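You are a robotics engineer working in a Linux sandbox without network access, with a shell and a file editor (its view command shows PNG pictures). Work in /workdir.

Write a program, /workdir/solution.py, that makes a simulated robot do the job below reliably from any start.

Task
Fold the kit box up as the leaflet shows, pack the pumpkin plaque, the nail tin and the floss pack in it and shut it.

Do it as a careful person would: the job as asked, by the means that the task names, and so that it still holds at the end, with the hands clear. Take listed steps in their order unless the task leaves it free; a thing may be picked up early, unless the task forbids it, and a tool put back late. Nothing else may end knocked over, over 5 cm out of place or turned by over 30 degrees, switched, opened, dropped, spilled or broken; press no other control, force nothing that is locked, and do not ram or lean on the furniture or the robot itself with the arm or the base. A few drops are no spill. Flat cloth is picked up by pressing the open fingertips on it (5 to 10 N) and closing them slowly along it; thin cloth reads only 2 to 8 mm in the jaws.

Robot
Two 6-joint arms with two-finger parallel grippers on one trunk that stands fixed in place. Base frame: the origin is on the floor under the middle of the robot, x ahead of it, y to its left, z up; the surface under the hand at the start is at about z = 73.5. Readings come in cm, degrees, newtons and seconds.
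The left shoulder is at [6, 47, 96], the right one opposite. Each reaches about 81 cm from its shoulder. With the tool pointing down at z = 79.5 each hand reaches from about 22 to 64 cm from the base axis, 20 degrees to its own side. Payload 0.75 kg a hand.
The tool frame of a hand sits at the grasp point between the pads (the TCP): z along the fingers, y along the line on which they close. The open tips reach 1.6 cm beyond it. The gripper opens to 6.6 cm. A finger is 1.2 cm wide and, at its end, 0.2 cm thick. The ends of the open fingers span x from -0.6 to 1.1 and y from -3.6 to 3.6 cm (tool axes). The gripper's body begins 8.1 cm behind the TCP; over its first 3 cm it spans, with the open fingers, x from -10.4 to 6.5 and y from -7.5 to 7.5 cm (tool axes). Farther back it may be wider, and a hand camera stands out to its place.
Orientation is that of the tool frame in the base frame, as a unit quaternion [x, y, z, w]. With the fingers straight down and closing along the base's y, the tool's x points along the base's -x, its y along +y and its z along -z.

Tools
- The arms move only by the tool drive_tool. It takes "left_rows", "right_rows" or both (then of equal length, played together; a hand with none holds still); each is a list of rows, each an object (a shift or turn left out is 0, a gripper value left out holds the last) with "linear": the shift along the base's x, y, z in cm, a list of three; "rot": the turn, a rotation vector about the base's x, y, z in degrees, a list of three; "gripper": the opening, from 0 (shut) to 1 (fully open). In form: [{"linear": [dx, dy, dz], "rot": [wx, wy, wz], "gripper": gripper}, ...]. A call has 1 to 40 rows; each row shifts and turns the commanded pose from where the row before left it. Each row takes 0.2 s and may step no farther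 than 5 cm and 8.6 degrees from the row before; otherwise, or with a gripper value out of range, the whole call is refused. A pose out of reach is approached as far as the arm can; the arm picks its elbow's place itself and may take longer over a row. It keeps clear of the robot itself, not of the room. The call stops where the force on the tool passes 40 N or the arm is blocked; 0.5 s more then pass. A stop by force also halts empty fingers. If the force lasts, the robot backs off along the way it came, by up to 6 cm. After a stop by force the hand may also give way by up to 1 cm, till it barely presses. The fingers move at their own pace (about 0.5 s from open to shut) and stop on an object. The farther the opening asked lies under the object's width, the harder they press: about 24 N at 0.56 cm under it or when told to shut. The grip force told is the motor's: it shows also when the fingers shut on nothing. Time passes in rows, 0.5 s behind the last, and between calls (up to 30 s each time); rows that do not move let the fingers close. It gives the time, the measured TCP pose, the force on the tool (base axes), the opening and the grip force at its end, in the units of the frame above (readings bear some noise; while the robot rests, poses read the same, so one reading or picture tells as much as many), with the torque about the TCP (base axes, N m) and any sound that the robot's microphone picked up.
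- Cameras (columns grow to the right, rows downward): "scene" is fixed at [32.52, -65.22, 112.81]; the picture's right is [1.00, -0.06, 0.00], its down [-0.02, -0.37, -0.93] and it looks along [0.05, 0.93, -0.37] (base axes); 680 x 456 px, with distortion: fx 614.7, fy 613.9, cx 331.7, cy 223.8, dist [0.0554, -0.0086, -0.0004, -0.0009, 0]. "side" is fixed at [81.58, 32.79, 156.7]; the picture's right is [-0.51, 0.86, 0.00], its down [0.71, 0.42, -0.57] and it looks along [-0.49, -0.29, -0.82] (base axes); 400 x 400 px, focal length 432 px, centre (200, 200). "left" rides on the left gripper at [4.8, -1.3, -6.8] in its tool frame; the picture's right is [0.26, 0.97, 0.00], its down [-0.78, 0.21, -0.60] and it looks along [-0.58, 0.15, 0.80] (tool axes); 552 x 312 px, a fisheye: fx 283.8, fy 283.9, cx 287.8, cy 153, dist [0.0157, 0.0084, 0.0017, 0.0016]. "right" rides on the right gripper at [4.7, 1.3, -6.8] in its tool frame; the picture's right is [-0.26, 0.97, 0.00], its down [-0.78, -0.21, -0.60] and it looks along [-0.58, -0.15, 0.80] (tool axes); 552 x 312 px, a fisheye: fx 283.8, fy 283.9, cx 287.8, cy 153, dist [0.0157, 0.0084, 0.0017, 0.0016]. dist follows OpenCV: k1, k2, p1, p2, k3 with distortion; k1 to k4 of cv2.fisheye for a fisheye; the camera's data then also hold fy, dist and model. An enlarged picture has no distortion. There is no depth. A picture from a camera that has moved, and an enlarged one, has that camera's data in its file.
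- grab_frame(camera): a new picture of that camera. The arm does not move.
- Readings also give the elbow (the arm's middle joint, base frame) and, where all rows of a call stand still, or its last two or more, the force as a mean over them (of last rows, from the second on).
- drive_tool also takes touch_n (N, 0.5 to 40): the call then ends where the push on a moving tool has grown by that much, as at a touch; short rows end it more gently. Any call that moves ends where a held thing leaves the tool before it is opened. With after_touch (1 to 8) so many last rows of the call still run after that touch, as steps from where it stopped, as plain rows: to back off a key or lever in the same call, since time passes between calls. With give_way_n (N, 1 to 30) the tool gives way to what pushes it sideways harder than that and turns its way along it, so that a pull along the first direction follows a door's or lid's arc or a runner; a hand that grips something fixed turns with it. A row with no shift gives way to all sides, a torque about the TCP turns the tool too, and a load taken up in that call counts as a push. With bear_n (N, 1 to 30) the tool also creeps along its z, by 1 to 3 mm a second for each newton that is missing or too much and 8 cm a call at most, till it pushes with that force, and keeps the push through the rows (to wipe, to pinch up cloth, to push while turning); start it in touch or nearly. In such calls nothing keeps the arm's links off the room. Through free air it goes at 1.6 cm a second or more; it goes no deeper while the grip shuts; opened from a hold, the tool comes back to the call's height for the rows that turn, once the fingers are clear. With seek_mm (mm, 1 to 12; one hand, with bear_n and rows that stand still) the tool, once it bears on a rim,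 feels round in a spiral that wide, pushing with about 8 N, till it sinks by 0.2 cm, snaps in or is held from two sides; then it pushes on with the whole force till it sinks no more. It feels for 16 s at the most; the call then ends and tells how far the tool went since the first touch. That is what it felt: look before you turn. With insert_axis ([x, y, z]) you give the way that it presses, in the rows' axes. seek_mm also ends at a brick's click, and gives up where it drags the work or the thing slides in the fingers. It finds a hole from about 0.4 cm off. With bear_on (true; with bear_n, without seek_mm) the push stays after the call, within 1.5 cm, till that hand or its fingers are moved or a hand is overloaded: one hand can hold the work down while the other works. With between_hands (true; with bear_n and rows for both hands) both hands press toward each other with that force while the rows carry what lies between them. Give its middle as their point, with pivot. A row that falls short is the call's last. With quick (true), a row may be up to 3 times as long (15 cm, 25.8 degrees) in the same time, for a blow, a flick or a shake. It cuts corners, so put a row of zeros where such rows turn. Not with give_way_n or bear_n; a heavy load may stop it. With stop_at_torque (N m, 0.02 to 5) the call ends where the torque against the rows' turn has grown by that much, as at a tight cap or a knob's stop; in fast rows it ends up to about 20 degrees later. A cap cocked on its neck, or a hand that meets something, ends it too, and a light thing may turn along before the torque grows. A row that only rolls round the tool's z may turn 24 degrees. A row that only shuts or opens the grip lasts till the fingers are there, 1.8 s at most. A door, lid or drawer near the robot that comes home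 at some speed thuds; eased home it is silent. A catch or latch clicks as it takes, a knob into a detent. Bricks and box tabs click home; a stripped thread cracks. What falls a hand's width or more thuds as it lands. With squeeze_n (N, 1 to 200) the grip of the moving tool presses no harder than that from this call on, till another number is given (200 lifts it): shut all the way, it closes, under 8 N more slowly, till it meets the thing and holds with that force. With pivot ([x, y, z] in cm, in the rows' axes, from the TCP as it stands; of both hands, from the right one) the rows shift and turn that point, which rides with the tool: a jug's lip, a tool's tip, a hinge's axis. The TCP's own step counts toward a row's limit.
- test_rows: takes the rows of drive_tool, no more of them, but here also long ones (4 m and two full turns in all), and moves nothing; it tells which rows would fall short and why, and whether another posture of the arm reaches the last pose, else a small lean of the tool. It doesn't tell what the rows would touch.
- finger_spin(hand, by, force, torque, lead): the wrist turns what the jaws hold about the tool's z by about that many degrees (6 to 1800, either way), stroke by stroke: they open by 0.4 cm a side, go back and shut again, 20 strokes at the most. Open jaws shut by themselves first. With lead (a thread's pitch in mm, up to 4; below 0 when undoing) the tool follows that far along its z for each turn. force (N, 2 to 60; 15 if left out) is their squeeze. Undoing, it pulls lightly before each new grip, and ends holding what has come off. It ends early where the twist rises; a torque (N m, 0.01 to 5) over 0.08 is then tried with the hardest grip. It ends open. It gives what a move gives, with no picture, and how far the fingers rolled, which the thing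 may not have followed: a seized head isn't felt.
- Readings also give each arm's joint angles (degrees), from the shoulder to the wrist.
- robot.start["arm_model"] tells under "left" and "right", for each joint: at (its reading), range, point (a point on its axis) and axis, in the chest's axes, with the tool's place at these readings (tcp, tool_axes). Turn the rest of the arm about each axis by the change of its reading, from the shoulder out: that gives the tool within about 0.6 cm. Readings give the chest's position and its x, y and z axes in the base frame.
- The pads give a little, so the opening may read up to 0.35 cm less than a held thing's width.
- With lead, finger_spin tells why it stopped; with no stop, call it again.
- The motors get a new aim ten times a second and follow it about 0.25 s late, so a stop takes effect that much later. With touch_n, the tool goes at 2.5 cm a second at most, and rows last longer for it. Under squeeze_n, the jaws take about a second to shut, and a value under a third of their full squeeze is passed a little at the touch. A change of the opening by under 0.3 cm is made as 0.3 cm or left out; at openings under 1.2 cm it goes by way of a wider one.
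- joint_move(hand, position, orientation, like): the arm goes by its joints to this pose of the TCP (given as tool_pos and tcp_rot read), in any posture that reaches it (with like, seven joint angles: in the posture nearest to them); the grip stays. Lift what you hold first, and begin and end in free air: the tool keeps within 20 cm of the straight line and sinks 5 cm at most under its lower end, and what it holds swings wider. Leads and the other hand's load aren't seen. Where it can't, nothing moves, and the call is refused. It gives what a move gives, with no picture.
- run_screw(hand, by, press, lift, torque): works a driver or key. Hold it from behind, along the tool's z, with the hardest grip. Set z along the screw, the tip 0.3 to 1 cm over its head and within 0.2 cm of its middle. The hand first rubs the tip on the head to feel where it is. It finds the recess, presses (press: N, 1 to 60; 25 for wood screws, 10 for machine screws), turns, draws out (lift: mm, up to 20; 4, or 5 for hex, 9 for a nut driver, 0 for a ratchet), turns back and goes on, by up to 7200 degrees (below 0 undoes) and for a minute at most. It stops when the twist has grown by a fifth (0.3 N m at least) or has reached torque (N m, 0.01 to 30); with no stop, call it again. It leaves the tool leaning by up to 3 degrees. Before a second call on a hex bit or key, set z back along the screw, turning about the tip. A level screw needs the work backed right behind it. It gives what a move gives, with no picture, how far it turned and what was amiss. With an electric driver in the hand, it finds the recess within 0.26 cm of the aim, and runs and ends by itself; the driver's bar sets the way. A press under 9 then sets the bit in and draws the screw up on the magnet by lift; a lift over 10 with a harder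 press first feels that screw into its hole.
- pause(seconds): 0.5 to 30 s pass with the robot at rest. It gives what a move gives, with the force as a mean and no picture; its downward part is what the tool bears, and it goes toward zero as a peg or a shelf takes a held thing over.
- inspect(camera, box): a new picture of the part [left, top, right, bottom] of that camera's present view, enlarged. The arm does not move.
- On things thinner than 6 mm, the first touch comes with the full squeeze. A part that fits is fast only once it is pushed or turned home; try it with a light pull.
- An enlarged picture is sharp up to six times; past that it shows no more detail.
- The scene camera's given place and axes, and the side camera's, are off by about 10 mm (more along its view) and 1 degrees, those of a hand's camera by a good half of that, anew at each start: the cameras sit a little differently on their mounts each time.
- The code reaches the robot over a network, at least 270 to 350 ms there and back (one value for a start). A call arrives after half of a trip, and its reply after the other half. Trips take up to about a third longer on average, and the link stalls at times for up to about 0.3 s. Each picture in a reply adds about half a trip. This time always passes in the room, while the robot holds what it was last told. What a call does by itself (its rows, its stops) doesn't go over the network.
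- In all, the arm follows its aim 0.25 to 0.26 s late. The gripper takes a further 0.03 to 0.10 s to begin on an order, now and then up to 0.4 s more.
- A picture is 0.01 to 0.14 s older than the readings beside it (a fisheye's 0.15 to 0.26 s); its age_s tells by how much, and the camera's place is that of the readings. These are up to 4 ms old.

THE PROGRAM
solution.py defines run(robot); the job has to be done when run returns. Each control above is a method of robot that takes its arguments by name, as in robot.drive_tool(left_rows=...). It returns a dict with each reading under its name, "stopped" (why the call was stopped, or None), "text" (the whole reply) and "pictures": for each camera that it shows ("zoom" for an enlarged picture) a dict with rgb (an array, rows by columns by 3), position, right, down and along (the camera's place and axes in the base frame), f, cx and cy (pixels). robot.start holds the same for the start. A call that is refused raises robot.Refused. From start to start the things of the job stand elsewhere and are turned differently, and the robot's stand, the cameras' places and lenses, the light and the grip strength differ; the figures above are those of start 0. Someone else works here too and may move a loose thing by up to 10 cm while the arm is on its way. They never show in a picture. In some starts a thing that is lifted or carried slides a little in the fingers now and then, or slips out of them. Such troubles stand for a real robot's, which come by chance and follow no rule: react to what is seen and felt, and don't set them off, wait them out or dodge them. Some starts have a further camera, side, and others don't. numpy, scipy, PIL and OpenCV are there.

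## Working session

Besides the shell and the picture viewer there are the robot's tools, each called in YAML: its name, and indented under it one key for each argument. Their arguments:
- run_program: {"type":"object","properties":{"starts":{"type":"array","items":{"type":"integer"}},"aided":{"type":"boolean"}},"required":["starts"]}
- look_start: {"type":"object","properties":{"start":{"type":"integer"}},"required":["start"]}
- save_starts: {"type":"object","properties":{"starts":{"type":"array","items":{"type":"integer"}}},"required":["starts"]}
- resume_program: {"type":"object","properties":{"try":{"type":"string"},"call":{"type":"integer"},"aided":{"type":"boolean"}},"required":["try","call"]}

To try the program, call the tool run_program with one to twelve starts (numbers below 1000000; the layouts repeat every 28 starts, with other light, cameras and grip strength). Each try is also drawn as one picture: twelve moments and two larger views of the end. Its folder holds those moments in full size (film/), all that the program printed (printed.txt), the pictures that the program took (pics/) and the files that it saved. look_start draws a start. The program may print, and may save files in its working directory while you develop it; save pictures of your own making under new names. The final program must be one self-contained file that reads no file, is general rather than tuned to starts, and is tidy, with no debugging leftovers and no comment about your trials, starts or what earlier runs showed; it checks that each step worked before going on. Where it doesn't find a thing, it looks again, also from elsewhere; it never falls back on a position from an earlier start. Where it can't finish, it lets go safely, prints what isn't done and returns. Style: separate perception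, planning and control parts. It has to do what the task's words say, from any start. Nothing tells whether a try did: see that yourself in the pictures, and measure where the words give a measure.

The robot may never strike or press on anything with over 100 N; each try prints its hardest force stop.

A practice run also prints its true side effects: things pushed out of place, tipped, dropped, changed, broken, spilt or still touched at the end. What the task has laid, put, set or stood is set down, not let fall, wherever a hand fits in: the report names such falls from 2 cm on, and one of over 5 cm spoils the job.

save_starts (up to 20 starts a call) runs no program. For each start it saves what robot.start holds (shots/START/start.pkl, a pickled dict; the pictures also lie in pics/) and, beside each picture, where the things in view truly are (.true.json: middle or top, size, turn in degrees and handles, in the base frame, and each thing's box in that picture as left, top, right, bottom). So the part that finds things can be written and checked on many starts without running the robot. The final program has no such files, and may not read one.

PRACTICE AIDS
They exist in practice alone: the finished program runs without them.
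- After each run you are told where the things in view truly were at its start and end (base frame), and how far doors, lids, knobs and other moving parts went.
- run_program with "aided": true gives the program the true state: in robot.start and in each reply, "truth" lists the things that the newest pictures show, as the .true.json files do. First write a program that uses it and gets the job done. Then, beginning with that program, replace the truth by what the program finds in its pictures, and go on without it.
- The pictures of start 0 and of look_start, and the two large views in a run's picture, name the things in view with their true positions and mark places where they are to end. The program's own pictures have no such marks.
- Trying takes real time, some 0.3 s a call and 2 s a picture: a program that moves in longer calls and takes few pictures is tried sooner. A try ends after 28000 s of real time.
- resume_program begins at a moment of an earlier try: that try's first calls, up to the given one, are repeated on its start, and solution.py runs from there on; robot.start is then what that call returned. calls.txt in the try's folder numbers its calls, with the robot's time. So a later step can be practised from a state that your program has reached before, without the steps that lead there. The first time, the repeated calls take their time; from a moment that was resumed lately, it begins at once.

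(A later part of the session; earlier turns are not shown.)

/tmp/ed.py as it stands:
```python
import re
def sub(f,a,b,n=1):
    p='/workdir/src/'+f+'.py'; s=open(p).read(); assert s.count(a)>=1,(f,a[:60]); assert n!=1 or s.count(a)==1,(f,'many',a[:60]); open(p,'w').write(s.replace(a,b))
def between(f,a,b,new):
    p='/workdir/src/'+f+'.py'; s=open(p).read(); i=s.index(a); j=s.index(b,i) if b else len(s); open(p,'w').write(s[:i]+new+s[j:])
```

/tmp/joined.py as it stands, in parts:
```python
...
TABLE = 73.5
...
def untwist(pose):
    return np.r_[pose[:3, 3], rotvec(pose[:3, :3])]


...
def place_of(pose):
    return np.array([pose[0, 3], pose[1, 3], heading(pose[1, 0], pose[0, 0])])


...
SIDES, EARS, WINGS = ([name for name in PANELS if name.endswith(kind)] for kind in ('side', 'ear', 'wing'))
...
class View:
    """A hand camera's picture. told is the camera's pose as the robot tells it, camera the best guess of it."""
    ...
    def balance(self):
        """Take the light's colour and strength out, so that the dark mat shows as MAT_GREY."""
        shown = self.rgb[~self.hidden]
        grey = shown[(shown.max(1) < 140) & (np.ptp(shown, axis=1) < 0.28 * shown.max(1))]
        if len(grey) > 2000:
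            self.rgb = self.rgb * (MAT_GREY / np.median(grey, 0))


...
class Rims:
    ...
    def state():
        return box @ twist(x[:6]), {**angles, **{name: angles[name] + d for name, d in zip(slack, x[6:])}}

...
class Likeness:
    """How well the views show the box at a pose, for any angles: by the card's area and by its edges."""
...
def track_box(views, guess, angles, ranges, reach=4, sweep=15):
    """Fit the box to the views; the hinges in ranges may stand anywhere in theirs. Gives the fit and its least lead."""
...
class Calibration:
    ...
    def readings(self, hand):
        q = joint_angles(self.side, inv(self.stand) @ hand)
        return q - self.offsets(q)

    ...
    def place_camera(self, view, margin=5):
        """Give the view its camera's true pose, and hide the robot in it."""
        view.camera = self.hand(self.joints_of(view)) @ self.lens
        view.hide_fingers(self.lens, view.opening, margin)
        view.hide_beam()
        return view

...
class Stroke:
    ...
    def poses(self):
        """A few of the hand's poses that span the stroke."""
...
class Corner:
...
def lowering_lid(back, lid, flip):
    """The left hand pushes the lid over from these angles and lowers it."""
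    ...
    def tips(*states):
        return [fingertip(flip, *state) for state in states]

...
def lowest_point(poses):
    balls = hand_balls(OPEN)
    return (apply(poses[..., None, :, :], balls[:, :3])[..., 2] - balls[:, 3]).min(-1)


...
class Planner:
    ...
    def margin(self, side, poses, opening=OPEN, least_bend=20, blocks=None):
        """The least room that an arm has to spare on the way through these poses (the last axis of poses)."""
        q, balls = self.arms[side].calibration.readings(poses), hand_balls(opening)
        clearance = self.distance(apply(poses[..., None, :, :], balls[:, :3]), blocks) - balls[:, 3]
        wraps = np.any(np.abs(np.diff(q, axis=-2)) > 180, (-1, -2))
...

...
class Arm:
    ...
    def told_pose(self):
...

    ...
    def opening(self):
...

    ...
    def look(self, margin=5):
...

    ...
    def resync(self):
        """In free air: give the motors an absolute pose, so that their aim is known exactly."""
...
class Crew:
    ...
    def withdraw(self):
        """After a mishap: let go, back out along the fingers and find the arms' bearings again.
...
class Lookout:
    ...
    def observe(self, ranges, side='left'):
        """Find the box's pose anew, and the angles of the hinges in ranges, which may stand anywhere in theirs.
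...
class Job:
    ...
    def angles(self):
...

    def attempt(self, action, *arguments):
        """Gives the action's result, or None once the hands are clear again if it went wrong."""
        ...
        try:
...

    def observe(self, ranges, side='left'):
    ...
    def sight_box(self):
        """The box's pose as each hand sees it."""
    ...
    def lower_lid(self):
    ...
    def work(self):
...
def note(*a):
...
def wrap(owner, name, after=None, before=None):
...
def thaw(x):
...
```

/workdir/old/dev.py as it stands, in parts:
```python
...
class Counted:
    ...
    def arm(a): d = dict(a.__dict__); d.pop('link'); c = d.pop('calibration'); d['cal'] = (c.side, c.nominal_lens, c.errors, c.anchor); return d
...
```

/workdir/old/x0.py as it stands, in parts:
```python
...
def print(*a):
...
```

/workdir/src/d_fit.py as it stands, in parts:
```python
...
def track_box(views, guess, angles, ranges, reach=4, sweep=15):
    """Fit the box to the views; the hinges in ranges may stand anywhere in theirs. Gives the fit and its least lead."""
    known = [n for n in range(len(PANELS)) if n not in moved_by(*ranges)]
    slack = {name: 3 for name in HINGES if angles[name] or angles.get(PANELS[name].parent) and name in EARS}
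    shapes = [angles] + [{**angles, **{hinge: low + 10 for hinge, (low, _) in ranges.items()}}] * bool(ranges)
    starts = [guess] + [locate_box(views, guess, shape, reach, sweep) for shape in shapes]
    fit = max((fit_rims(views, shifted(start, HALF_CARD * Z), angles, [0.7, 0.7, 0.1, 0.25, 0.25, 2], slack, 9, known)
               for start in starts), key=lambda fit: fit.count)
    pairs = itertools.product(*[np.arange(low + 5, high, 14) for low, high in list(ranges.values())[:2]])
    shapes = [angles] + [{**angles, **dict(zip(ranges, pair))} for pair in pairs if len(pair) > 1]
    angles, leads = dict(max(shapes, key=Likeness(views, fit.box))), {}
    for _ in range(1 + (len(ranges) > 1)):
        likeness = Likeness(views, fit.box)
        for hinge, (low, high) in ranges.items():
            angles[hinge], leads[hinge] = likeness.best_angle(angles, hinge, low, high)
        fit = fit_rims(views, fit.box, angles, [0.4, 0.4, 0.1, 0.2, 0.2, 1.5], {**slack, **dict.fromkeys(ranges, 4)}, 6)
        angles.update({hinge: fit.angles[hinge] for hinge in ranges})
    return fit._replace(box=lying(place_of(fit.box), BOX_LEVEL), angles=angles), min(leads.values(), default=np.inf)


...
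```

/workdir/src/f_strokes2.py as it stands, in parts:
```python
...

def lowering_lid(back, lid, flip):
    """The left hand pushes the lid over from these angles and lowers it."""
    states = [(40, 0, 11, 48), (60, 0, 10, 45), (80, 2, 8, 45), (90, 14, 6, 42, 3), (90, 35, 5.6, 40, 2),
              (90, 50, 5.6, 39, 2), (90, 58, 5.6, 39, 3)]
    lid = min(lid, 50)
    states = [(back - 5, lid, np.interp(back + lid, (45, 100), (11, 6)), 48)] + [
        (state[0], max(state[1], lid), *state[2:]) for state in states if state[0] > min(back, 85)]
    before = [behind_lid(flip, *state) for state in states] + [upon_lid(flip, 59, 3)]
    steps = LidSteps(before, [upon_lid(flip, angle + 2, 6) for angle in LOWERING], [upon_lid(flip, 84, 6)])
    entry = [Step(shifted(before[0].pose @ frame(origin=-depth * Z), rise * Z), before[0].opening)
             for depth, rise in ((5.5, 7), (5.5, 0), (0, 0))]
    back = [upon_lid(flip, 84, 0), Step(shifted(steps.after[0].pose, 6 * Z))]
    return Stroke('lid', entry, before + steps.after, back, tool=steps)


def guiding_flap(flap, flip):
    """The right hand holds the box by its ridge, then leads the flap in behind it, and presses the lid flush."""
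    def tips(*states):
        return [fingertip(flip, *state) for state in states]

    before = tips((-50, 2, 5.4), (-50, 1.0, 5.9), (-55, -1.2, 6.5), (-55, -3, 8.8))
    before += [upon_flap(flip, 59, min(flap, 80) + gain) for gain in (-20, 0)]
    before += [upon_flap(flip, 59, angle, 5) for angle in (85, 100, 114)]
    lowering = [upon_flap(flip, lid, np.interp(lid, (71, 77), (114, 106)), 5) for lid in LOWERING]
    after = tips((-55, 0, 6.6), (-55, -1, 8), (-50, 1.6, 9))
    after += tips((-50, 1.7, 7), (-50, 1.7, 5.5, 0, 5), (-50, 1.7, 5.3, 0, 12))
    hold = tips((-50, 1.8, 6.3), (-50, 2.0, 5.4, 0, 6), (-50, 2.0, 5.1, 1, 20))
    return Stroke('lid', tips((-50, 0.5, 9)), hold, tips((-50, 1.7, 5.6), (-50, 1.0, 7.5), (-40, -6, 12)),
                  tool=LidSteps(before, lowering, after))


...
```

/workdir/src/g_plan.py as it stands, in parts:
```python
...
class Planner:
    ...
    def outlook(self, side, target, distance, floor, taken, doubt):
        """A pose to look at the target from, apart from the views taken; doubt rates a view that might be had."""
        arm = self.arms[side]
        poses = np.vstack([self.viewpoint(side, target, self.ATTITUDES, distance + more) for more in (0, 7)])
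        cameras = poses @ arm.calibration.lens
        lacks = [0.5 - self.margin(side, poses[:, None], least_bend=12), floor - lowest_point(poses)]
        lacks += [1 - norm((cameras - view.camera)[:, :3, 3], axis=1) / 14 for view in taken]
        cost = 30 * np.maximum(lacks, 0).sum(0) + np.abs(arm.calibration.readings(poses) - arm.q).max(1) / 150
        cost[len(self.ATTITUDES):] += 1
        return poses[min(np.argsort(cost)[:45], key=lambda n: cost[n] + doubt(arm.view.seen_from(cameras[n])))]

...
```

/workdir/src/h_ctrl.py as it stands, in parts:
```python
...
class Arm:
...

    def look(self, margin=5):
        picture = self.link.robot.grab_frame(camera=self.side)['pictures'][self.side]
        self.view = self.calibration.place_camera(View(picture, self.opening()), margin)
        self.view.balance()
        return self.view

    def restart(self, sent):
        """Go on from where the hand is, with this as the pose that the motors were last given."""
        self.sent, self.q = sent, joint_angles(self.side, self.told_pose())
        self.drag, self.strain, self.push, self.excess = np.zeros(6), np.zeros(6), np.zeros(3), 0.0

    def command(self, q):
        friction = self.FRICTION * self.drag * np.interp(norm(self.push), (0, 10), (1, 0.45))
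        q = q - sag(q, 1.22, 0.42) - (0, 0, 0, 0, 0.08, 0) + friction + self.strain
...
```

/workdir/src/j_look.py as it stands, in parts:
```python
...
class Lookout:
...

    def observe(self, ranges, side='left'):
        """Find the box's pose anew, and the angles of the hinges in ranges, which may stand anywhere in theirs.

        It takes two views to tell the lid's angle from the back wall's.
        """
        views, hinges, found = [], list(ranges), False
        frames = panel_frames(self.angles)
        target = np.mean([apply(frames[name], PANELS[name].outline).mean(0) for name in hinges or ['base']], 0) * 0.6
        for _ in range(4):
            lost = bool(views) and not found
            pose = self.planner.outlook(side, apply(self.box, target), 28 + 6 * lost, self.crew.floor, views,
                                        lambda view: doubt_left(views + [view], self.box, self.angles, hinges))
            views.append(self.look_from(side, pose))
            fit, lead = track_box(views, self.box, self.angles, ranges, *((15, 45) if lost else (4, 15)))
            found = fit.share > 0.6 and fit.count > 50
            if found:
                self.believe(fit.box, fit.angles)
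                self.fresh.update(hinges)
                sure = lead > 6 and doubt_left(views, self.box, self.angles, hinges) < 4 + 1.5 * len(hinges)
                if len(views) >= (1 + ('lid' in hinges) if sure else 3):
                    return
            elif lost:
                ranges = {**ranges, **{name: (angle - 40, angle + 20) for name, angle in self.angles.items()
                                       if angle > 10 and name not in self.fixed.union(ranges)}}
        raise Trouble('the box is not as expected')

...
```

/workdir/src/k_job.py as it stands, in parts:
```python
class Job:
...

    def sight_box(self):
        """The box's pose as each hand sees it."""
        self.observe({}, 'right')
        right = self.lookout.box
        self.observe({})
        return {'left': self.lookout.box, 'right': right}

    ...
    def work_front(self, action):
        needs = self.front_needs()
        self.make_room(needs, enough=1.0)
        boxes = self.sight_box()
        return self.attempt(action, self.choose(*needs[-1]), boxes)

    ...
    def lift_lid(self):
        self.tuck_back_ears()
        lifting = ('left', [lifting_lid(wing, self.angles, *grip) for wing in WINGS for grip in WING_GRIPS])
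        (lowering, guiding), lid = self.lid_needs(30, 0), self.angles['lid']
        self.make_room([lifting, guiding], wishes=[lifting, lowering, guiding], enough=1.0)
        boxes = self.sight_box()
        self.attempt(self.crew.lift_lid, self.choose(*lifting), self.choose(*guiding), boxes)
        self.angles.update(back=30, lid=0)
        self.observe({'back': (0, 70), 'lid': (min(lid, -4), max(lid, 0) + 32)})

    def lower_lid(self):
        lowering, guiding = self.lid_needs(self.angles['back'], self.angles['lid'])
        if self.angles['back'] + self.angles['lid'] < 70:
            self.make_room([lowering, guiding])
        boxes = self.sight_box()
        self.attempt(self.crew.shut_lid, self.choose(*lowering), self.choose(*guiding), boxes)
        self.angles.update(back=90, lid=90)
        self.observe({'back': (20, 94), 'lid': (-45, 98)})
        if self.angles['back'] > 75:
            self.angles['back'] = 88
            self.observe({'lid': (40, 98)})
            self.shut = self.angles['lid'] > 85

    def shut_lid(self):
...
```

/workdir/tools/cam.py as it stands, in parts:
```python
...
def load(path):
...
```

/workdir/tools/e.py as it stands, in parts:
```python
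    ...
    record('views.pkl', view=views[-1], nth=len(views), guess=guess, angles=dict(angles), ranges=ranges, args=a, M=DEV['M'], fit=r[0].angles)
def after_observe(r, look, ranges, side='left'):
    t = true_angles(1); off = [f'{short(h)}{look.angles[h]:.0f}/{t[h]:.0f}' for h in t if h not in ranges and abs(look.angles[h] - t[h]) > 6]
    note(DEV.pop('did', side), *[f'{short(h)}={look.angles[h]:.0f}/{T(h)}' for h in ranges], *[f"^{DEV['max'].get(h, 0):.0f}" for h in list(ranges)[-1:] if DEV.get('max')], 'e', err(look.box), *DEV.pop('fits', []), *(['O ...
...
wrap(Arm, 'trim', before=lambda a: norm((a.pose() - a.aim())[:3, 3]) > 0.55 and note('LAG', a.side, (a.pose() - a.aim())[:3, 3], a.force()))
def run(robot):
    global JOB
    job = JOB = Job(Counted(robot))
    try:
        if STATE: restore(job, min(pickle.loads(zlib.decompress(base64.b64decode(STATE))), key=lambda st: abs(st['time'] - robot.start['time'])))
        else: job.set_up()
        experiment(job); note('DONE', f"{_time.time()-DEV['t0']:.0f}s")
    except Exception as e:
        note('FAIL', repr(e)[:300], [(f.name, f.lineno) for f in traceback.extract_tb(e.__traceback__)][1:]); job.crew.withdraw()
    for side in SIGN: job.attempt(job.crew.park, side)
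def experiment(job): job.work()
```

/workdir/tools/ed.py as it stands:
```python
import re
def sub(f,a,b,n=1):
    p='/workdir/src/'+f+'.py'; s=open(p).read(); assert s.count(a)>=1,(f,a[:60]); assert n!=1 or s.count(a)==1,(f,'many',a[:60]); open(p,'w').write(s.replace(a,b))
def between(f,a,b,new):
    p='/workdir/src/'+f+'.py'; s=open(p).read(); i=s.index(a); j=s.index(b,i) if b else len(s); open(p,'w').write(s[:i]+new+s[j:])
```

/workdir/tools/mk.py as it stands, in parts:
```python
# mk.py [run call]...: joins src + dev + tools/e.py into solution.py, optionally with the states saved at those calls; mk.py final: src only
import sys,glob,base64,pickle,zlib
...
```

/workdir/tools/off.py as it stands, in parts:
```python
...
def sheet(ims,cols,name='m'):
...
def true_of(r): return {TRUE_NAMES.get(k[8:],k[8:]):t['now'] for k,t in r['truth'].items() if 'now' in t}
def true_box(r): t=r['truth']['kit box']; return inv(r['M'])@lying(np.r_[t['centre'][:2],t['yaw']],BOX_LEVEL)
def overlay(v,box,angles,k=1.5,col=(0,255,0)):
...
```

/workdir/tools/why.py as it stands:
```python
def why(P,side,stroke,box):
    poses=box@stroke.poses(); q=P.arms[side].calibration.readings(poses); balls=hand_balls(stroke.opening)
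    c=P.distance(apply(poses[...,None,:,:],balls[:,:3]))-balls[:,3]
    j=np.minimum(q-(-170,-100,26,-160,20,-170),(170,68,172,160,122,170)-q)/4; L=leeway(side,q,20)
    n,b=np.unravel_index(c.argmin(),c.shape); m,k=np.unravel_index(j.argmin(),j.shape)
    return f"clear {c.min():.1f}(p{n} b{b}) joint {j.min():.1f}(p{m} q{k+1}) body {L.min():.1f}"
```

```bash
cd /workdir && PYTHONPATH=tools python3 - <<'EOF'
from ed import *
between('h_ctrl','    def look(self','    def restart','''    def look(self, margin=5):
        """A view that is taken with the hand at rest, since a picture is older than the readings beside it."""
        told = self.told_pose() @ self.calibration.told_lens
        for _ in range(4):
            view = View(self.link.robot.grab_frame(camera=self.side)['pictures'][self.side], self.opening())
            moved, told = norm(untwist(inv(told) @ view.told)), view.told
            if moved < 0.35:
                break
        self.view = self.calibration.place_camera(view, margin)
        self.view.balance()
        return self.view

''')
sub('g_plan','''        cameras = poses @ arm.calibration.lens
        lacks = [0.5 - self.margin(side, poses[:, None], least_bend=12), floor - lowest_point(poses)]
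''','''        cameras, q = poses @ arm.calibration.lens, arm.calibration.readings(poses)
        lacks = [0.5 - self.margin(side, poses[:, None], least_bend=12), floor - lowest_point(poses)]
''')
sub('g_plan','''        cost = 30 * np.maximum(lacks, 0).sum(0) + np.abs(arm.calibration.readings(poses) - arm.q).max(1) / 150
''','''        cost = 30 * np.maximum(lacks, 0).sum(0) + np.abs(q - arm.q).max(1) / 150 + np.maximum(45 - q[:, 2], 0) / 5
''')
sub('d_fit','np.arange(low + 5, high, 14)','np.arange(low + 3, high, STEP)')
sub('j_look','''    def observe(self, ranges, side='left'):
        """Find the box's pose anew, and the angles of the hinges in ranges, which may stand anywhere in theirs.

        It takes two views to tell the lid's angle from the back wall's.
        """
''','''    def observe(self, ranges, side, least_views):
        """Find the box's pose anew, and the angles of the hinges in ranges, which may stand anywhere in theirs."""
''')
sub('j_look',"(1 + ('lid' in hinges) if sure else 3)","(least_views if sure else 3)")
sub('k_job','''    def observe(self, ranges, side='left'):
        try:
            self.lookout.observe(ranges, side)
        except Trouble:
            self.crew.withdraw()
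            self.lookout.observe(ranges, side)
''','''    def observe(self, ranges, side='left', least_views=1):
        try:
            self.lookout.observe(ranges, side, least_views)
        except Trouble:
            self.crew.withdraw()
            self.lookout.observe(ranges, side, least_views)
''')
sub('k_job','''    def sight_box(self):
        """The box's pose as each hand sees it."""
        self.observe({}, 'right')
        right = self.lookout.box
        self.observe({})
''','''    def sight_box(self, least_views=1):
        """The box's pose as each hand sees it."""
        self.observe({}, 'right', least_views)
        right = self.lookout.box
        self.observe({}, 'left', least_views)
''')
sub('k_job',"max(lid, 0) + 32)})","max(lid, 0) + 32)}, least_views=2)")
sub('k_job',"""        boxes = self.sight_box()
        self.attempt(self.crew.shut_lid""","""        boxes = self.sight_box(least_views=2)
        self.attempt(self.crew.shut_lid""")
sub('k_job',"'lid': (-45, 98)})","'lid': (-45, 98)}, least_views=2)")
sub('k_job',"{'lid': (40, 98)})","{'lid': (40, 98)}, least_views=2)")
between('f_strokes2','def lowering_lid','    before = [behind_lid','''def lowering_lid(back, lid, flip):
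    """The left hand pushes the lid over from these angles and lowers it.

    The wings pass the back ears only if the wall is up before the lid bends, so a creased lid is pushed at its root.
    """
    lid = min(lid, 50)
    if lid < 20:
        first = back - 5, lid, np.interp(back + lid, (45, 100), (11, 6)), 48
        states = [(40, 0, 11, 48), (60, 0, 10, 45), (80, 2, 8, 45), (90, 14, 6, 42, 3), (90, 35, 5.6, 40, 2)]
    else:
        first = back - 8, lid, 0.6, 48
        states = [(60, 0, 0.6, 47, 2), (75, 0, 0.6, 43, 3), (90, 0, 0.7, 37, 4), (90, 45, 3, 37, 3)]
    states += [(90, 50, 5.6, 39, 2), (90, 58, 5.6, 39, 3)]
    states = [first] + [(state[0], max(state[1], lid), *state[2:]) for state in states if state[0] > min(back, 85)]
''')
sub('f_strokes2','''(-55, -1, 8), (-50, 1.6, 9))
    after += tips((-50, 1.7, 7), (-50, 1.7, 5.5, 0, 5), (-50, 1.7, 5.3, 0, 12))''','''(-55, -1, 8), (-54, 2.5, 9))
    after += tips((-54, 2.6, 7), (-54, 2.6, 5.5, 0, 5), (-54, 2.6, 5.3, 0, 12))''')
sub('f_strokes2','tips((-50, 1.7, 5.6), (-50, 1.0, 7.5), (-40, -6, 12))','tips((-52, 2.2, 5.7), (-50, 1.0, 7.5), (-40, -6, 12))')
s=open('tools/e.py').read().replace("def after_observe(r, look, ranges, side='left'):","def after_observe(r, look, ranges, side, least):").replace("def run(robot):","""def after_look(v, arm, *a):
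    m = norm(untwist(inv(arm.told_pose() @ arm.calibration.told_lens) @ v.told))
    if m > 0.25: note('MOVED', arm.side, f'{m:.2f}', arm.q)
wrap(Arm, 'look', after=after_look)
def run(robot):"""); open('tools/e.py','w').write(s)
EOF
cat > /tmp/c.py <<'EOF'
import off
R=[r for r in pickle.load(open('/tmp/lidviews.pkl','rb')) if len(r['ranges'])==2 and 'lid' in r['ranges'] and (r['nth']==2 or r['ranges']['back'][0]==20) and r['run']!='092_start6']
off.STEP=int(sys.argv[2]); t0=time.time(); bad=[]
for r in R:
    fit,lead=track_box(thaw(r['views']),r['guess'],r['angles'],r['ranges']); t=true_of(r); e=place_of(fit.box)-place_of(true_box(r))
    if max(abs(fit.angles[k]-t[k]) for k in r['ranges'])>8: bad.append(f"{r['run'][1:].replace('start','')}/{r['nth']}: {fit.angles['back']:.0f},{fit.angles['lid']:.0f} / {t['back']:.0f},{t['lid']:.0f} s{fit.share:.2f} e{norm(e[:2]):.1f}")
print(off.STEP,len(R),time.time()-t0,*bad,sep='\n ')
EOF
export OMP_NUM_THREADS=1; tools/py /tmp/c.py 14 > /tmp/o0 & sleep 3; tools/py /tmp/c.py 7; wait; cat /tmp/o0
```

```text
7
 52
 170.78447937965393
 92_8/1: 79,96 / 88,94 s0.83 e0.9
 93_33/1: 96,81 / 88,94 s0.81 e0.8
 93_34/1: 97,81 / 88,93 s0.86 e0.9
 93_41/1: 87,46 / 88,94 s0.70 e0.3
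 93_43/1: 97,81 / 88,94 s0.78 e0.8
 95_59/1: 64,36 / 52,53 s0.86 e0.4
 95_59/2: 22,86 / 52,53 s0.67 e0.1
 95_59/1: 64,37 / 51,52 s0.90 e0.1
 95_59/1: 87,17 / 52,52 s0.58 e3.0
 95_59/2: 71,34 / 52,52 s0.65 e1.6
 95_59/3: 78,28 / 52,52 s0.49 e2.2
 95_59/1: 94,11 / 52,52 s0.72 e3.4
 95_64/1: 96,81 / 88,94 s0.84 e0.8
 95_64/2: 90,86 / 88,94 s0.81 e0.1
 95_73/2: 22,11 / 29,-0 s0.79 e0.3
14
 52
 100.9632785320282
 92_8/1: 79,96 / 88,94 s0.83 e0.9
 93_33/1: 96,81 / 88,94 s0.81 e0.8
 93_34/1: 97,81 / 88,93 s0.86 e0.9
 93_41/1: 87,46 / 88,94 s0.70 e0.3
 93_43/1: 97,81 / 88,94 s0.78 e0.8
 95_59/1: 36,69 / 52,53 s0.76 e0.5
 95_59/2: 22,86 / 52,53 s0.67 e0.1
 95_59/1: 31,76 / 51,52 s0.85 e0.1
 95_59/2: 42,61 / 51,52 s0.78 e0.6
 95_59/1: 87,17 / 52,52 s0.58 e3.0
 95_59/2: 74,32 / 52,52 s0.59 e1.8
 95_59/3: 78,28 / 52,52 s0.49 e2.2
 95_59/1: 94,11 / 52,52 s0.72 e3.4
 95_64/1: 96,81 / 88,94 s0.84 e0.8
 95_64/2: 90,86 / 88,94 s0.81 e0.1
 95_73/2: 22,11 / 29,-0 s0.79 e0.3
```

```bash
cd /workdir && cat > /tmp/c.py <<'EOF'
import off
off.STEP=7; ims=[]
R=[r for r in pickle.load(open('/tmp/lidviews.pkl','rb')) if 'lid' in r['ranges']]
print([(r['n'],r['nth'],round(r['fit']['back']),round(r['fit']['lid'])) for r in R if r['run']=='095_start59'])
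print([(r['nth'],round(r['fit']['lid'])) for r in R if len(r['ranges'])==1])
for r in R:
    if (r['run'],r['n']) in (('095_start59',932),('095_start59',956)):
        V=thaw(r['views']); fit,lead=track_box(V,r['guess'],r['angles'],r['ranges']); t={**r['angles'],**{k:true_of(r)[k] for k in r['ranges']}}
        print(fit.angles['back'],fit.angles['lid'],Likeness(V,fit.box)(fit.angles),Likeness(V,fit.box)(t),Likeness(V,true_box(r))(t),Likeness(V,r['guess'])(t),{k:round(r['angles'][k]) for k in ['flap']+WINGS})
        ims+=[overlay(v,fit.box,fit.angles,1.3) for v in V]
sheet(ims,2)
EOF
tools/py /tmp/c.py
```

```text
[(903, 1, 26, 3), (905, 2, 26, 2), (930, 1, 20, 89), (932, 2, 39, 72), (954, 1, 29, 78), (956, 2, 69, 28), (978, 1, 54, 50), (980, 2, 51, 53), (1002, 1, 60, 42), (1004, 2, 50, 54), (1026, 1, 60, 43), (1028, 2, 53, 51), (1051, 1, 88, 17), (1053, 2, 86, 19), (1055, 3, 65, 47), (1057, 4, 65, 48), (1062, 1, 92, 13), (1064, 2, 60, 42), (1086, 1, 70, 30), (1088, 2, 50, 54)]
[(1, 94), (1, 91), (1, 90), (1, 89), (1, 89), (1, 90), (1, 91), (1, 97), (1, 95), (1, 95), (1, 96), (1, 92), (1, 90), (1, 88), (1, 91), (1, 95), (1, 90), (1, 93), (1, 88), (1, 95), (1, 90), (1, 88), (2, 92), (1, 91), (2, 94), (1, 89), (2, 94), (1, 93), (2, 95)]
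21.802357041937213 86.17795697415832 1241.6911229673765 1170.272346323508 1162.7072246999433 1073.965002558406 {'flap': 61, 'left wing': 99, 'right wing': 92}
51.54977107321924 49.48086351676488 922.2388202951176 836.6269755305368 995.5966252980376 980.1066412541122 {'flap': 61, 'left wing': 99, 'right wing': 92}
```

View /workdir/pics/m.png

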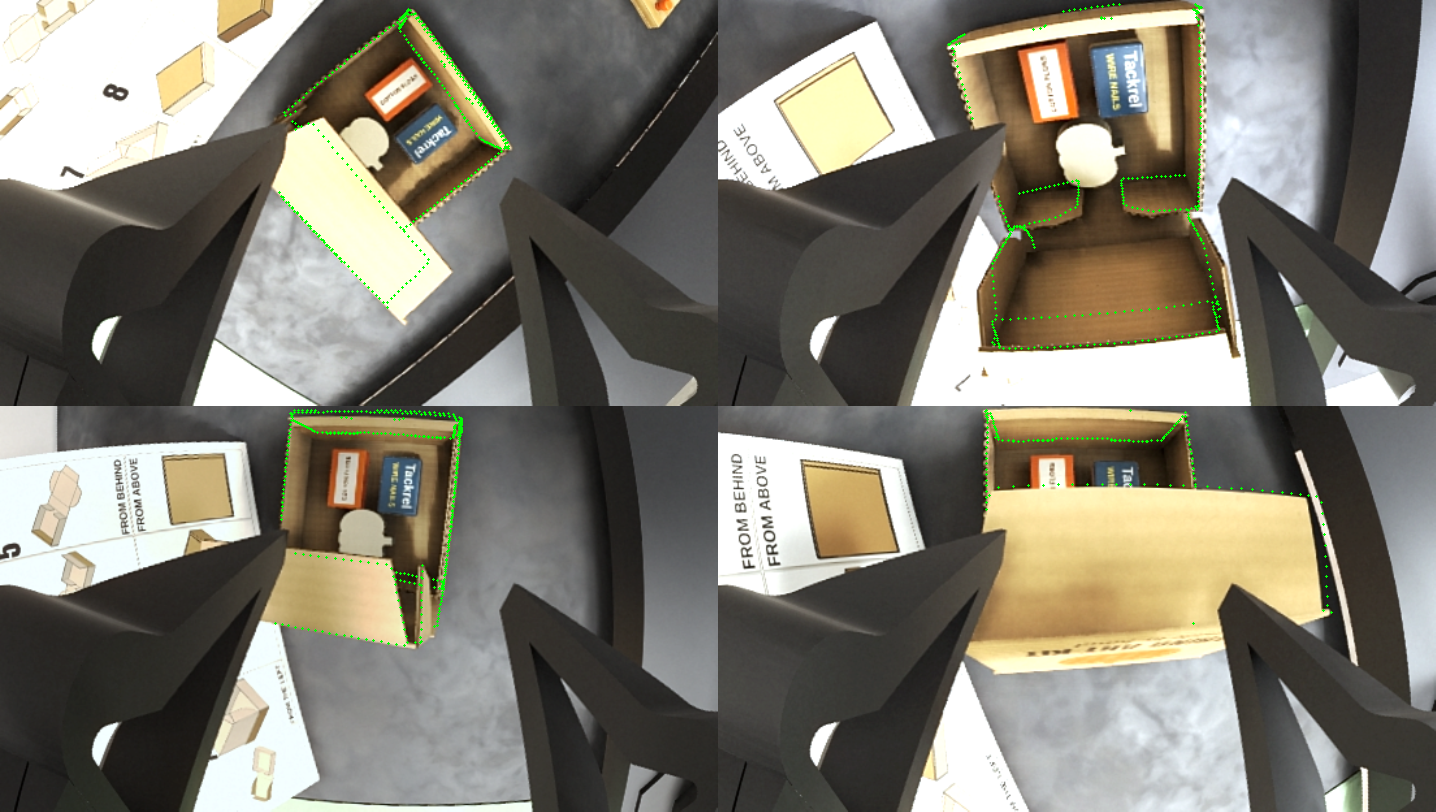

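```bash
cd /workdir && PYTHONPATH=tools python3 - <<'EOF'
from ed import *
sub('d_fit','np.arange(low + 3, high, STEP)','np.arange(low + 4, high, 10)')
sub('k_job','''        if self.angles['back'] > 75:
            self.angles['back'] = 88
            self.observe({'lid': (40, 98)}, least_views=2)
            self.shut = self.angles['lid'] > 85
''','''        slope = self.angles['back'] + self.angles['lid']
        if slope > 135:
            self.angles.update(back=88, lid=slope - 88)
            self.observe({'lid': (40, 98)}, least_views=2)
            self.shut = self.angles['lid'] > 85
        else:
            self.angles.update(back=min(slope, 50), lid=max(slope - 50, 0))
            self.observe({'back': (20, 56), 'lid': (-45, 58)}, least_views=2)
''')
s=open('tools/e.py').read(); open('tools/e_plain.py','w').write(s)
s=s.replace("def experiment(job): job.work()","""def experiment(job):
    for a in job.arms.values(): a.resync()
    job.angles.update(back=50, lid=50); job.crew.floor = TABLE + 24
    job.observe({'back': (20, 56), 'lid': (-45, 58)}, least_views=2); job.lower_lid(); note('shut', job.shut)""")
open('tools/e.py','w').write(s)
EOF
python3 tools/mk.py 095_start59 905
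```

```text
095_start59 call 905
```

resume_program:
  try: "095_start59"
  call: 932
  aided: true

```text
start 59: the program ran to its end; ended at 2761 s after 41 calls; force stops 0; side effects: none; picture: runs/098_start59/film.png
truly, at the start (base frame, cm): kit box middle [31.3, 12.6, 73.6], turned 9.0 degrees; pumpkin plaque middle [43.8, -8.7, 74.3], turned -58.0 degrees; kit box inside top [31.3, 12.8, 73.8], turned 9.0 degrees; nail tin middle [30.7, -12.1, 74.3], turned -27.0 degrees; floss pack middle [55.9, -3.7, 74.3], turned -104.0 degrees; string pin middle [34.8, -18.6, 75.9], turned -90.0 degrees; string pin middle [38.8, -18.6, 75.9], turned -90.0 degrees; string pin middle [34.8, -23.4, 75.9], turned -90.0 degrees; string pin middle [38.8, -23.4, 75.9], turned -90.0 degrees; string pin middle [30.8, -18.6, 75.9], turned -90.0 degrees; string pin middle [30.8, -23.4, 75.9], turned -90.0 degrees; string pin middle [42.8, -18.6, 75.9], turned -90.0 degrees; string pin middle [42.8, -23.4, 75.9], turned -90.0 degrees; string pin middle [26.8, -18.6, 75.9], turned -90.0 degrees; pin holder middle [34.8, -21.0, 74.5], turned -90.0 degrees; string pin middle [26.8, -23.4, 75.9], turned -90.0 degrees
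truly, at the end (base frame, cm): kit box middle [39.0, 17.1, 73.6], turned -9.0 degrees; pumpkin plaque middle [39.8, 20.6, 74.6], turned 87.0 degrees; kit box inside top [39.0, 17.3, 73.8], turned -9.0 degrees; nail tin middle [36.1, 15.1, 74.6], turned 82.0 degrees; floss pack middle [41.2, 13.8, 74.6], turned -98.0 degrees; string-art panel middle [36.8, -39.0, 74.9], turned -90.0 degrees; string pin middle [26.8, -23.4, 75.9], turned -90.0 degrees; string pin middle [30.8, -23.4, 75.9], turned -90.0 degrees; stem cutout middle [30.5, -56.4, 74.1], turned -20.0 degrees; string pin middle [34.8, -23.4, 75.9], turned -90.0 degrees; kit box left back ear middle [35.4, 25.1, 76.3], turned to 90.1 degrees (shut 90.0, open 0.0); string pin middle [38.8, -23.4, 75.9], turned -90.0 degrees; kit box back wall middle [40.2, 24.8, 76.3], turned to 87.8 degrees (shut 90.0, open 0.0); leaf cutout middle [40.8, -57.0, 74.1], turned 70.0 degrees; string pin middle [26.8, -18.6, 75.9], turned -90.0 degrees; string pin middle [30.8, -18.6, 75.9], turned -90.0 degrees
truly, parts that move: kit box right side turns from 90 (shut) to 0 (open) degrees: -0 at the start, -0 to 147.6 on the way, 89.7 at the end; kit box front wall turns from 90 (shut) to 0 (open) degrees: -0 at the start, -0.1 to 90.5 on the way, 89.5 at the end; kit box back wall turns from 90 (shut) to 0 (open) degrees: -0 at the start, -1.5 to 90.6 on the way, 87.8 at the end; kit box left side turns from 90 (shut) to 0 (open) degrees: -0 at the start, -0 to 144.3 on the way, 89.7 at the end; kit box wall top turns from 90 (shut) to 0 (open) degrees: -0 at the start, -0 to 91.2 on the way, 90.2 at the end; kit box right front ear turns from 90 (shut) to 0 (open) degrees: -0 at the start, -25 to 163.2 on the way, 89.6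 at the end; kit box left front ear turns from 90 (shut) to 0 (open) degrees: -0 at the start, -15.6 to 166.4 on the way, 89.6 at the end; kit box left back ear turns from 90 (shut) to 0 (open) degrees: 0 at the start, -15.7 to 172 on the way, 90.1 at the end
```

```bash
cd /workdir && cut -c1-130 runs/098_start59/log.txt
```

```text
911 left ba=51/52 li=54/53 ^53 e [-0.0 -0.0 -0.1] 0.86/296/99 0.81/492/99 OFF rbe98/89
915 MOVED right 0.39 [70.1 32.2 69.7 -38.3 48.8 -99.9]
917 MOVED right 0.31 [58.2 49.1 33.7 -9.4 70.9 -124.0]
917 right e [-0.0 0.0 -0.1] 0.83/293/99 0.85/608/99
922 left e [-0.0 -0.1 0.1] 0.84/376/99 0.75/555/99 OFF rbe98/89
922 TRACE back lid flap left wing right wing left back ear right back ear m5.6 m1.4
925    r [-0.1 1.7 5.1] F -0 -5 24 | ? ? ? 96 96 89 89  | [0.0 0.0 -0.0]
927    l [-0.1 20.9 2.7] F 0 -0 1 | 52 53 ? ? ? 89 89  | [0.0 0.0 -0.0]
928    l [0.1 13.3 6.3] F -2 2 2 | 86 64 64 96 ? 89 89  | [0.0 0.0 -0.0]
929    r [-0.1 -3.0 8.4] F 2 4 -3 | 86 64 64 96 96 89 89  | [0.0 0.0 -0.0]
930    r [-0.8 2.7 10.1] F -2 -7 2 | 84 66 113 96 96 89 89  | [-0.1 -0.1 -1.0]
931    l [0.1 13.4 4.5] F -1 2 6 | 87 82 113 96 ? 89 89  | [-0.0 0.2 -1.0]
931    r [-0.9 1.9 6.1] F 1 -1 -0 | 87 82 113 96 ? 89 89  | [-0.0 0.2 -1.0]
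932    r [-0.0 2.4 8.9] F -2 -3 1 | 87 83 93 96 ? 89 89  | [-0.0 0.2 -1.0]
933    l [0.1 13.4 4.0] F -0 -0 4 | 87 87 91 96 ? 89 89  | [-0.0 0.2 -1.0]
934    r [0.1 2.4 5.0] F 0 -0 12 | 88 94 86 96 ? 90 90  | [-0.0 0.2 -1.0]
935    l [0.2 13.1 10.2] F 1 -0 -1 | 89 94 85 ? 95 90 90  | [-0.0 0.2 -1.0]
936    r [-0.1 -5.9 11.8] F 3 3 -2 | 88 94 85 96 95 90 90  | [0.0 -0.2 -2.0]
941 left ba=85/88 li=91/94 ^94 e [0.0 0.1 0.4] 0.85/258/51 0.81/389/99 OFF fl61/85 rbe98/90
945 left li=92/94 ^94 e [0.1 -0.1 0.4] 0.80/278/70 0.80/423/99 OFF fl61/85 rbe98/90
945 shut True
945 DONE 2202s
```

```bash
cd /workdir && cp tools/e_plain.py tools/e.py && python3 tools/mk.py; rm -rf runs/09[01]_*/views.pkl; awk 'length>120{print FILENAME": "FNR}' src/*.py; OMP_NUM_THREADS=1 timeout 500 tools/py tools/dry.py 37 2>&1 | tail -3 | cut -c1-300
```

```text
37 [33,17,0]l4.6 [40,21,40]l2.6 [40,23,-8]l2.6 CREASE 2.2 2.3 FRONT 3.3 2.2 [37,21,0]l4.6 [42,13,32]l3.0 [48,7,32]l3.0 R1.8>[36  2] [46,15,24]l5.8 L2.5>[45 26] R2.5>[30 -4] L2.5>[45 19] R2.2>[34 -2] L2.5>[50 22] [46,23,24]l6.7 LID 4.4 3.5 LID 5.2 3.5 [42,13,0] 52
```

run_program:
  starts: [79,80,84,85,87,90,92,97,98,99,102,104]
  aided: true

```text
start 79: the program ran to its end; ended at 2621 s after 926 calls; force stops 0; side effects: none; picture: runs/099_start79/film.png
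truly, at the start (base frame, cm): kit box middle [33.3, 17.1, 73.6], turned -16.0 degrees; pumpkin plaque middle [51.5, -3.5, 74.3], turned -2.0 degrees; kit box inside top [33.4, 17.3, 73.8], turned -16.0 degrees; nail tin middle [24.5, -6.5, 74.3], turned -69.0 degrees; floss pack middle [42.6, -4.5, 74.3], turned 96.0 degrees; string pin middle [34.8, -13.6, 75.9], turned -90.0 degrees; string pin middle [30.8, -13.6, 75.9], turned -90.0 degrees; string pin middle [38.8, -13.6, 75.9], turned -90.0 degrees; string pin middle [26.8, -13.6, 75.9], turned -90.0 degrees; string pin middle [34.8, -18.4, 75.9], turned -90.0 degrees; string pin middle [30.8, -18.4, 75.9], turned -90.0 degrees; string pin middle [38.8, -18.4, 75.9], turned -90.0 degrees; string pin middle [42.8, -13.6, 75.9], turned -90.0 degrees; string pin middle [26.8, -18.4, 75.9], turned -90.0 degrees; pin holder middle [34.8, -16.0, 74.5], turned -90.0 degrees; string pin middle [42.8, -18.4, 75.9], turned -90.0 degrees
truly, at the end (base frame, cm): kit box middle [38.3, 12.8, 73.6], turned 1.0 degrees; pumpkin plaque middle [38.2, 16.2, 74.6], turned 95.0 degrees; kit box inside top [38.3, 13.0, 73.8], turned 1.0 degrees; nail tin middle [35.7, 9.9, 74.6], turned -90.0 degrees; floss pack middle [40.9, 9.9, 74.6], turned 91.0 degrees; stem cutout middle [30.5, -51.4, 74.1], turned -20.0 degrees; string-art panel middle [36.8, -34.0, 74.9], turned -90.0 degrees; leaf cutout middle [40.8, -52.0, 74.1], turned 70.0 degrees; string pin middle [26.8, -18.4, 75.9], turned -90.0 degrees; string pin middle [30.8, -18.4, 75.9], turned -90.0 degrees; kit box left back ear middle [33.4, 20.0, 76.3], turned to 89.8 degrees (shut 90.0, open 0.0); string pin middle [34.8, -18.4, 75.9], turned -90.0 degrees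; kit box back wall middle [38.2, 20.6, 76.3], turned to 87.8 degrees (shut 90.0, open 0.0); string pin middle [38.8, -18.4, 75.9], turned -90.0 degrees; kit box right back ear middle [42.9, 20.2, 76.3], turned to 89.8 degrees (shut 90.0, open 0.0); string pin middle [42.8, -18.4, 75.9], turned -90.0 degrees
truly, parts that move: kit box back wall turns from 90 (shut) to 0 (open) degrees: -0 at the start, -1.7 to 90.6 on the way, 87.8 at the end; kit box left back ear turns from 90 (shut) to 0 (open) degrees: 0 at the start, -22.8 to 172 on the way, 89.8 at the end; kit box left side turns from 90 (shut) to 0 (open) degrees: -0 at the start, -0 to 147.2 on the way, 89.7 at the end; kit box right back ear turns from 90 (shut) to 0 (open) degrees: 0 at the start, -16.3 to 172 on the way, 89.8 at the end; kit box right side turns from 90 (shut) to 0 (open) degrees: -0 at the start, -0 to 144.5 on the way, 89.7 at the end; kit box lid turns from 90 (shut) to 0 (open) degrees: 0 at the start, -0.6 to 94.3 on the way, 94.3 at the end; kit box front wall turns from 90 (shut) to 0 (open) degrees: -0 at the start, -0.1 to 91.4 on the way, 89.5 at the end; kit box wall top turns from 90 (shut) to 0 (open) degrees: -0 at the start, -0.1 to 91.9 on the way, 90.6 at the end

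start 80: the program ran to its end; ended at 3374 s after 1092 calls; force stops 8, the hardest at 46 N; side effects: none; picture: runs/099_start80/film.png
truly, at the start (base frame, cm): kit box middle [29.8, 25.3, 73.6], turned -17.0 degrees; pumpkin plaque middle [49.3, 1.9, 74.3], turned 44.0 degrees; kit box inside top [29.8, 25.4, 73.8], turned -17.0 degrees; nail tin middle [27.5, -3.2, 74.3], turned -4.0 degrees; floss pack middle [38.8, -0.3, 74.3], turned 10.0 degrees; string pin middle [34.8, -8.6, 75.9], turned -90.0 degrees; string pin middle [38.8, -8.6, 75.9], turned -90.0 degrees; string pin middle [30.8, -8.6, 75.9], turned -90.0 degrees; string pin middle [42.8, -8.6, 75.9], turned -90.0 degrees; string pin middle [26.8, -8.6, 75.9], turned -90.0 degrees; string pin middle [34.8, -13.4, 75.9], turned -90.0 degrees; kit box back wall middle [32.8, 35.2, 73.6], turned to -0.0 degrees (shut 90.0, open 0.0); string pin middle [38.8, -13.4, 75.9], turned -90.0 degrees; kit box lid middle [35.6, 44.5, 73.6], turned to 0.0 degrees (shut 90.0, open 0.0); string pin middle [30.8, -13.4, 75.9], turned -90.0 degrees; pin holder middle [34.8, -11.0, 74.5], turned -90.0 degrees
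truly, at the end (base frame, cm): kit box middle [34.2, 15.2, 73.6], turned 8.0 degrees; pumpkin plaque middle [33.8, 18.7, 74.6], turned 99.0 degrees; kit box inside top [34.2, 15.4, 73.8], turned 8.0 degrees; nail tin middle [31.9, 12.6, 74.6], turned 97.0 degrees; floss pack middle [36.9, 13.2, 74.6], turned 98.0 degrees; stem cutout middle [30.5, -46.4, 74.1], turned -20.0 degrees; leaf cutout middle [40.8, -47.0, 74.1], turned 70.0 degrees; string-art panel middle [36.8, -29.0, 74.9], turned -90.0 degrees; kit box back wall middle [33.2, 22.9, 76.3], turned to 87.8 degrees (shut 90.0, open 0.0); kit box left back ear middle [28.5, 21.9, 76.3], turned to 90.3 degrees (shut 90.0, open 0.0); kit box right back ear middle [37.9, 23.1, 76.3], turned to 90.4 degrees (shut 90.0, open 0.0); kit box lid middle [34.1, 15.9, 78.7], turned to 94.3 degrees (shut 90.0, open 0.0); kit box left lid wing middle [27.1, 14.8, 76.6], turned to 93.3 degrees (shut 90.0, open 0.0); string pin middle [26.9, -13.8, 75.9], turned -89.0 degrees; string pin middle [30.9, -13.7, 75.9], turned -89.0 degrees; kit box left side middle [26.6, 14.2, 76.3], turned to 89.7 degrees (shut 90.0, open 0.0)
truly, parts that move: kit box back wall turns from 90 (shut) to 0 (open) degrees: -0 at the start, -1.5 to 90.6 on the way, 87.8 at the end; kit box lid turns from 90 (shut) to 0 (open) degrees: 0 at the start, -0.5 to 94.3 on the way, 94.3 at the end; kit box right lid wing turns from 90 (shut) to 0 (open) degrees: 0 at the start, 0 to 171.2 on the way, 95 at the end; kit box right back ear turns from 90 (shut) to 0 (open) degrees: 0 at the start, -25.3 to 172 on the way, 90.4 at the end; kit box left lid wing turns from 90 (shut) to 0 (open) degrees: 0 at the start, 0 to 165.2 on the way, 93.3 at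 the end; kit box left back ear turns from 90 (shut) to 0 (open) degrees: 0 at the start, -18.6 to 172 on the way, 90.3 at the end; kit box lid flap turns from 90 (shut) to 0 (open) degrees: 0 at the start, 0 to 126.9 on the way, 85.5 at the end; kit box right side turns from 90 (shut) to 0 (open) degrees: -0 at the start, -0 to 148.1 on the way, 89.7 at the end

start 84: the program ran to its end; ended at 2578 s after 921 calls; force stops 0; side effects: none; picture: runs/099_start84/film.png
truly, at the start (base frame, cm): kit box middle [43.6, 11.3, 73.6], turned -8.0 degrees; pumpkin plaque middle [51.8, -13.0, 74.3], turned 15.0 degrees; kit box inside top [43.7, 11.5, 73.8], turned -8.0 degrees; nail tin middle [25.9, -10.8, 74.3], turned -17.0 degrees; floss pack middle [38.0, -11.8, 74.3], turned -117.0 degrees; string pin middle [38.8, -18.6, 75.9], turned -90.0 degrees; string pin middle [34.8, -18.6, 75.9], turned -90.0 degrees; string pin middle [42.8, -18.6, 75.9], turned -90.0 degrees; string pin middle [30.8, -18.6, 75.9], turned -90.0 degrees; string pin middle [38.8, -23.4, 75.9], turned -90.0 degrees; string pin middle [34.8, -23.4, 75.9], turned -90.0 degrees; string pin middle [42.8, -23.4, 75.9], turned -90.0 degrees; string pin middle [30.8, -23.4, 75.9], turned -90.0 degrees; pin holder middle [34.8, -21.0, 74.5], turned -90.0 degrees; string pin middle [26.8, -18.6, 75.9], turned -90.0 degrees; kit box left side middle [33.4, 12.7, 73.6], turned to -0.0 degrees (shut 90.0, open 0.0)
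truly, at the end (base frame, cm): kit box middle [44.8, 10.4, 73.6], turned -6.0 degrees; pumpkin plaque middle [45.1, 13.6, 74.6], turned 84.0 degrees; kit box inside top [44.8, 10.5, 73.8], turned -6.0 degrees; nail tin middle [42.1, 8.0, 74.6], turned -97.0 degrees; floss pack middle [47.2, 7.4, 74.6], turned 83.0 degrees; string-art panel middle [36.8, -39.0, 74.9], turned -90.0 degrees; stem cutout middle [30.5, -56.4, 74.1], turned -20.0 degrees; string pin middle [26.8, -23.4, 75.9], turned -90.0 degrees; string pin middle [30.8, -23.4, 75.9], turned -90.0 degrees; string pin middle [34.8, -23.4, 75.9], turned -90.0 degrees; string pin middle [38.8, -23.4, 75.9], turned -90.0 degrees; leaf cutout middle [40.8, -57.0, 74.1], turned 70.0 degrees; string pin middle [26.8, -18.6, 75.9], turned -90.0 degrees; string pin middle [30.8, -18.6, 75.9], turned -90.0 degrees; string pin middle [34.8, -18.6, 75.9], turned -90.0 degrees; pin holder middle [34.8, -21.0, 74.5], turned -90.0 degrees
truly, parts that move: kit box left side turns from 90 (shut) to 0 (open) degrees: -0 at the start, -0 to 143.9 on the way, 89.6 at the end; kit box left back ear turns from 90 (shut) to 0 (open) degrees: 0 at the start, -15.2 to 172 on the way, 89.5 at the end; kit box back wall turns from 90 (shut) to 0 (open) degrees: -0 at the start, -1.2 to 90.6 on the way, 87.8 at the end; kit box left front ear turns from 90 (shut) to 0 (open) degrees: -0 at the start, -15 to 163.7 on the way, 89.6 at the end; kit box front wall turns from 90 (shut) to 0 (open) degrees: -0 at the start, -0.1 to 90.7 on the way, 89.5 at the end; kit box left lid wing turns from 90 (shut) to 0 (open) degrees: 0 at the start, 0 to 171 on the way, 97.2 at the end; kit box lid turns from 90 (shut) to 0 (open) degrees: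 0 at the start, -0.9 to 94.3 on the way, 94.3 at the end; kit box right side turns from 90 (shut) to 0 (open) degrees: -0 at the start, -0 to 140.6 on the way, 89.6 at the end

start 85: the program ran to its end; ended at 2555 s after 919 calls; force stops 0; side effects: none; picture: runs/099_start85/film.png
truly, at the start (base frame, cm): kit box middle [30.8, 17.7, 73.6], turned 11.0 degrees; pumpkin plaque middle [50.3, 3.4, 74.3], turned -3.0 degrees; kit box inside top [30.7, 17.9, 73.8], turned 11.0 degrees; nail tin middle [23.9, -12.2, 74.3], turned -166.0 degrees; floss pack middle [35.8, -10.9, 74.3], turned 28.0 degrees; string pin middle [34.8, -18.6, 75.9], turned -90.0 degrees; string pin middle [30.8, -18.6, 75.9], turned -90.0 degrees; string pin middle [38.8, -18.6, 75.9], turned -90.0 degrees; string pin middle [26.8, -18.6, 75.9], turned -90.0 degrees; string pin middle [42.8, -18.6, 75.9], turned -90.0 degrees; kit box inner wall middle [33.9, 1.8, 73.6], turned to -0.0 degrees (shut 90.0, open 0.0); kit box right back ear middle [38.9, 29.8, 73.6], turned to 0.0 degrees (shut 90.0, open 0.0); string pin middle [34.8, -23.4, 75.9], turned -90.0 degrees; string pin middle [30.8, -23.4, 75.9], turned -90.0 degrees; pin holder middle [34.8, -21.0, 74.5], turned -90.0 degrees; string pin middle [38.8, -23.4, 75.9], turned -90.0 degrees
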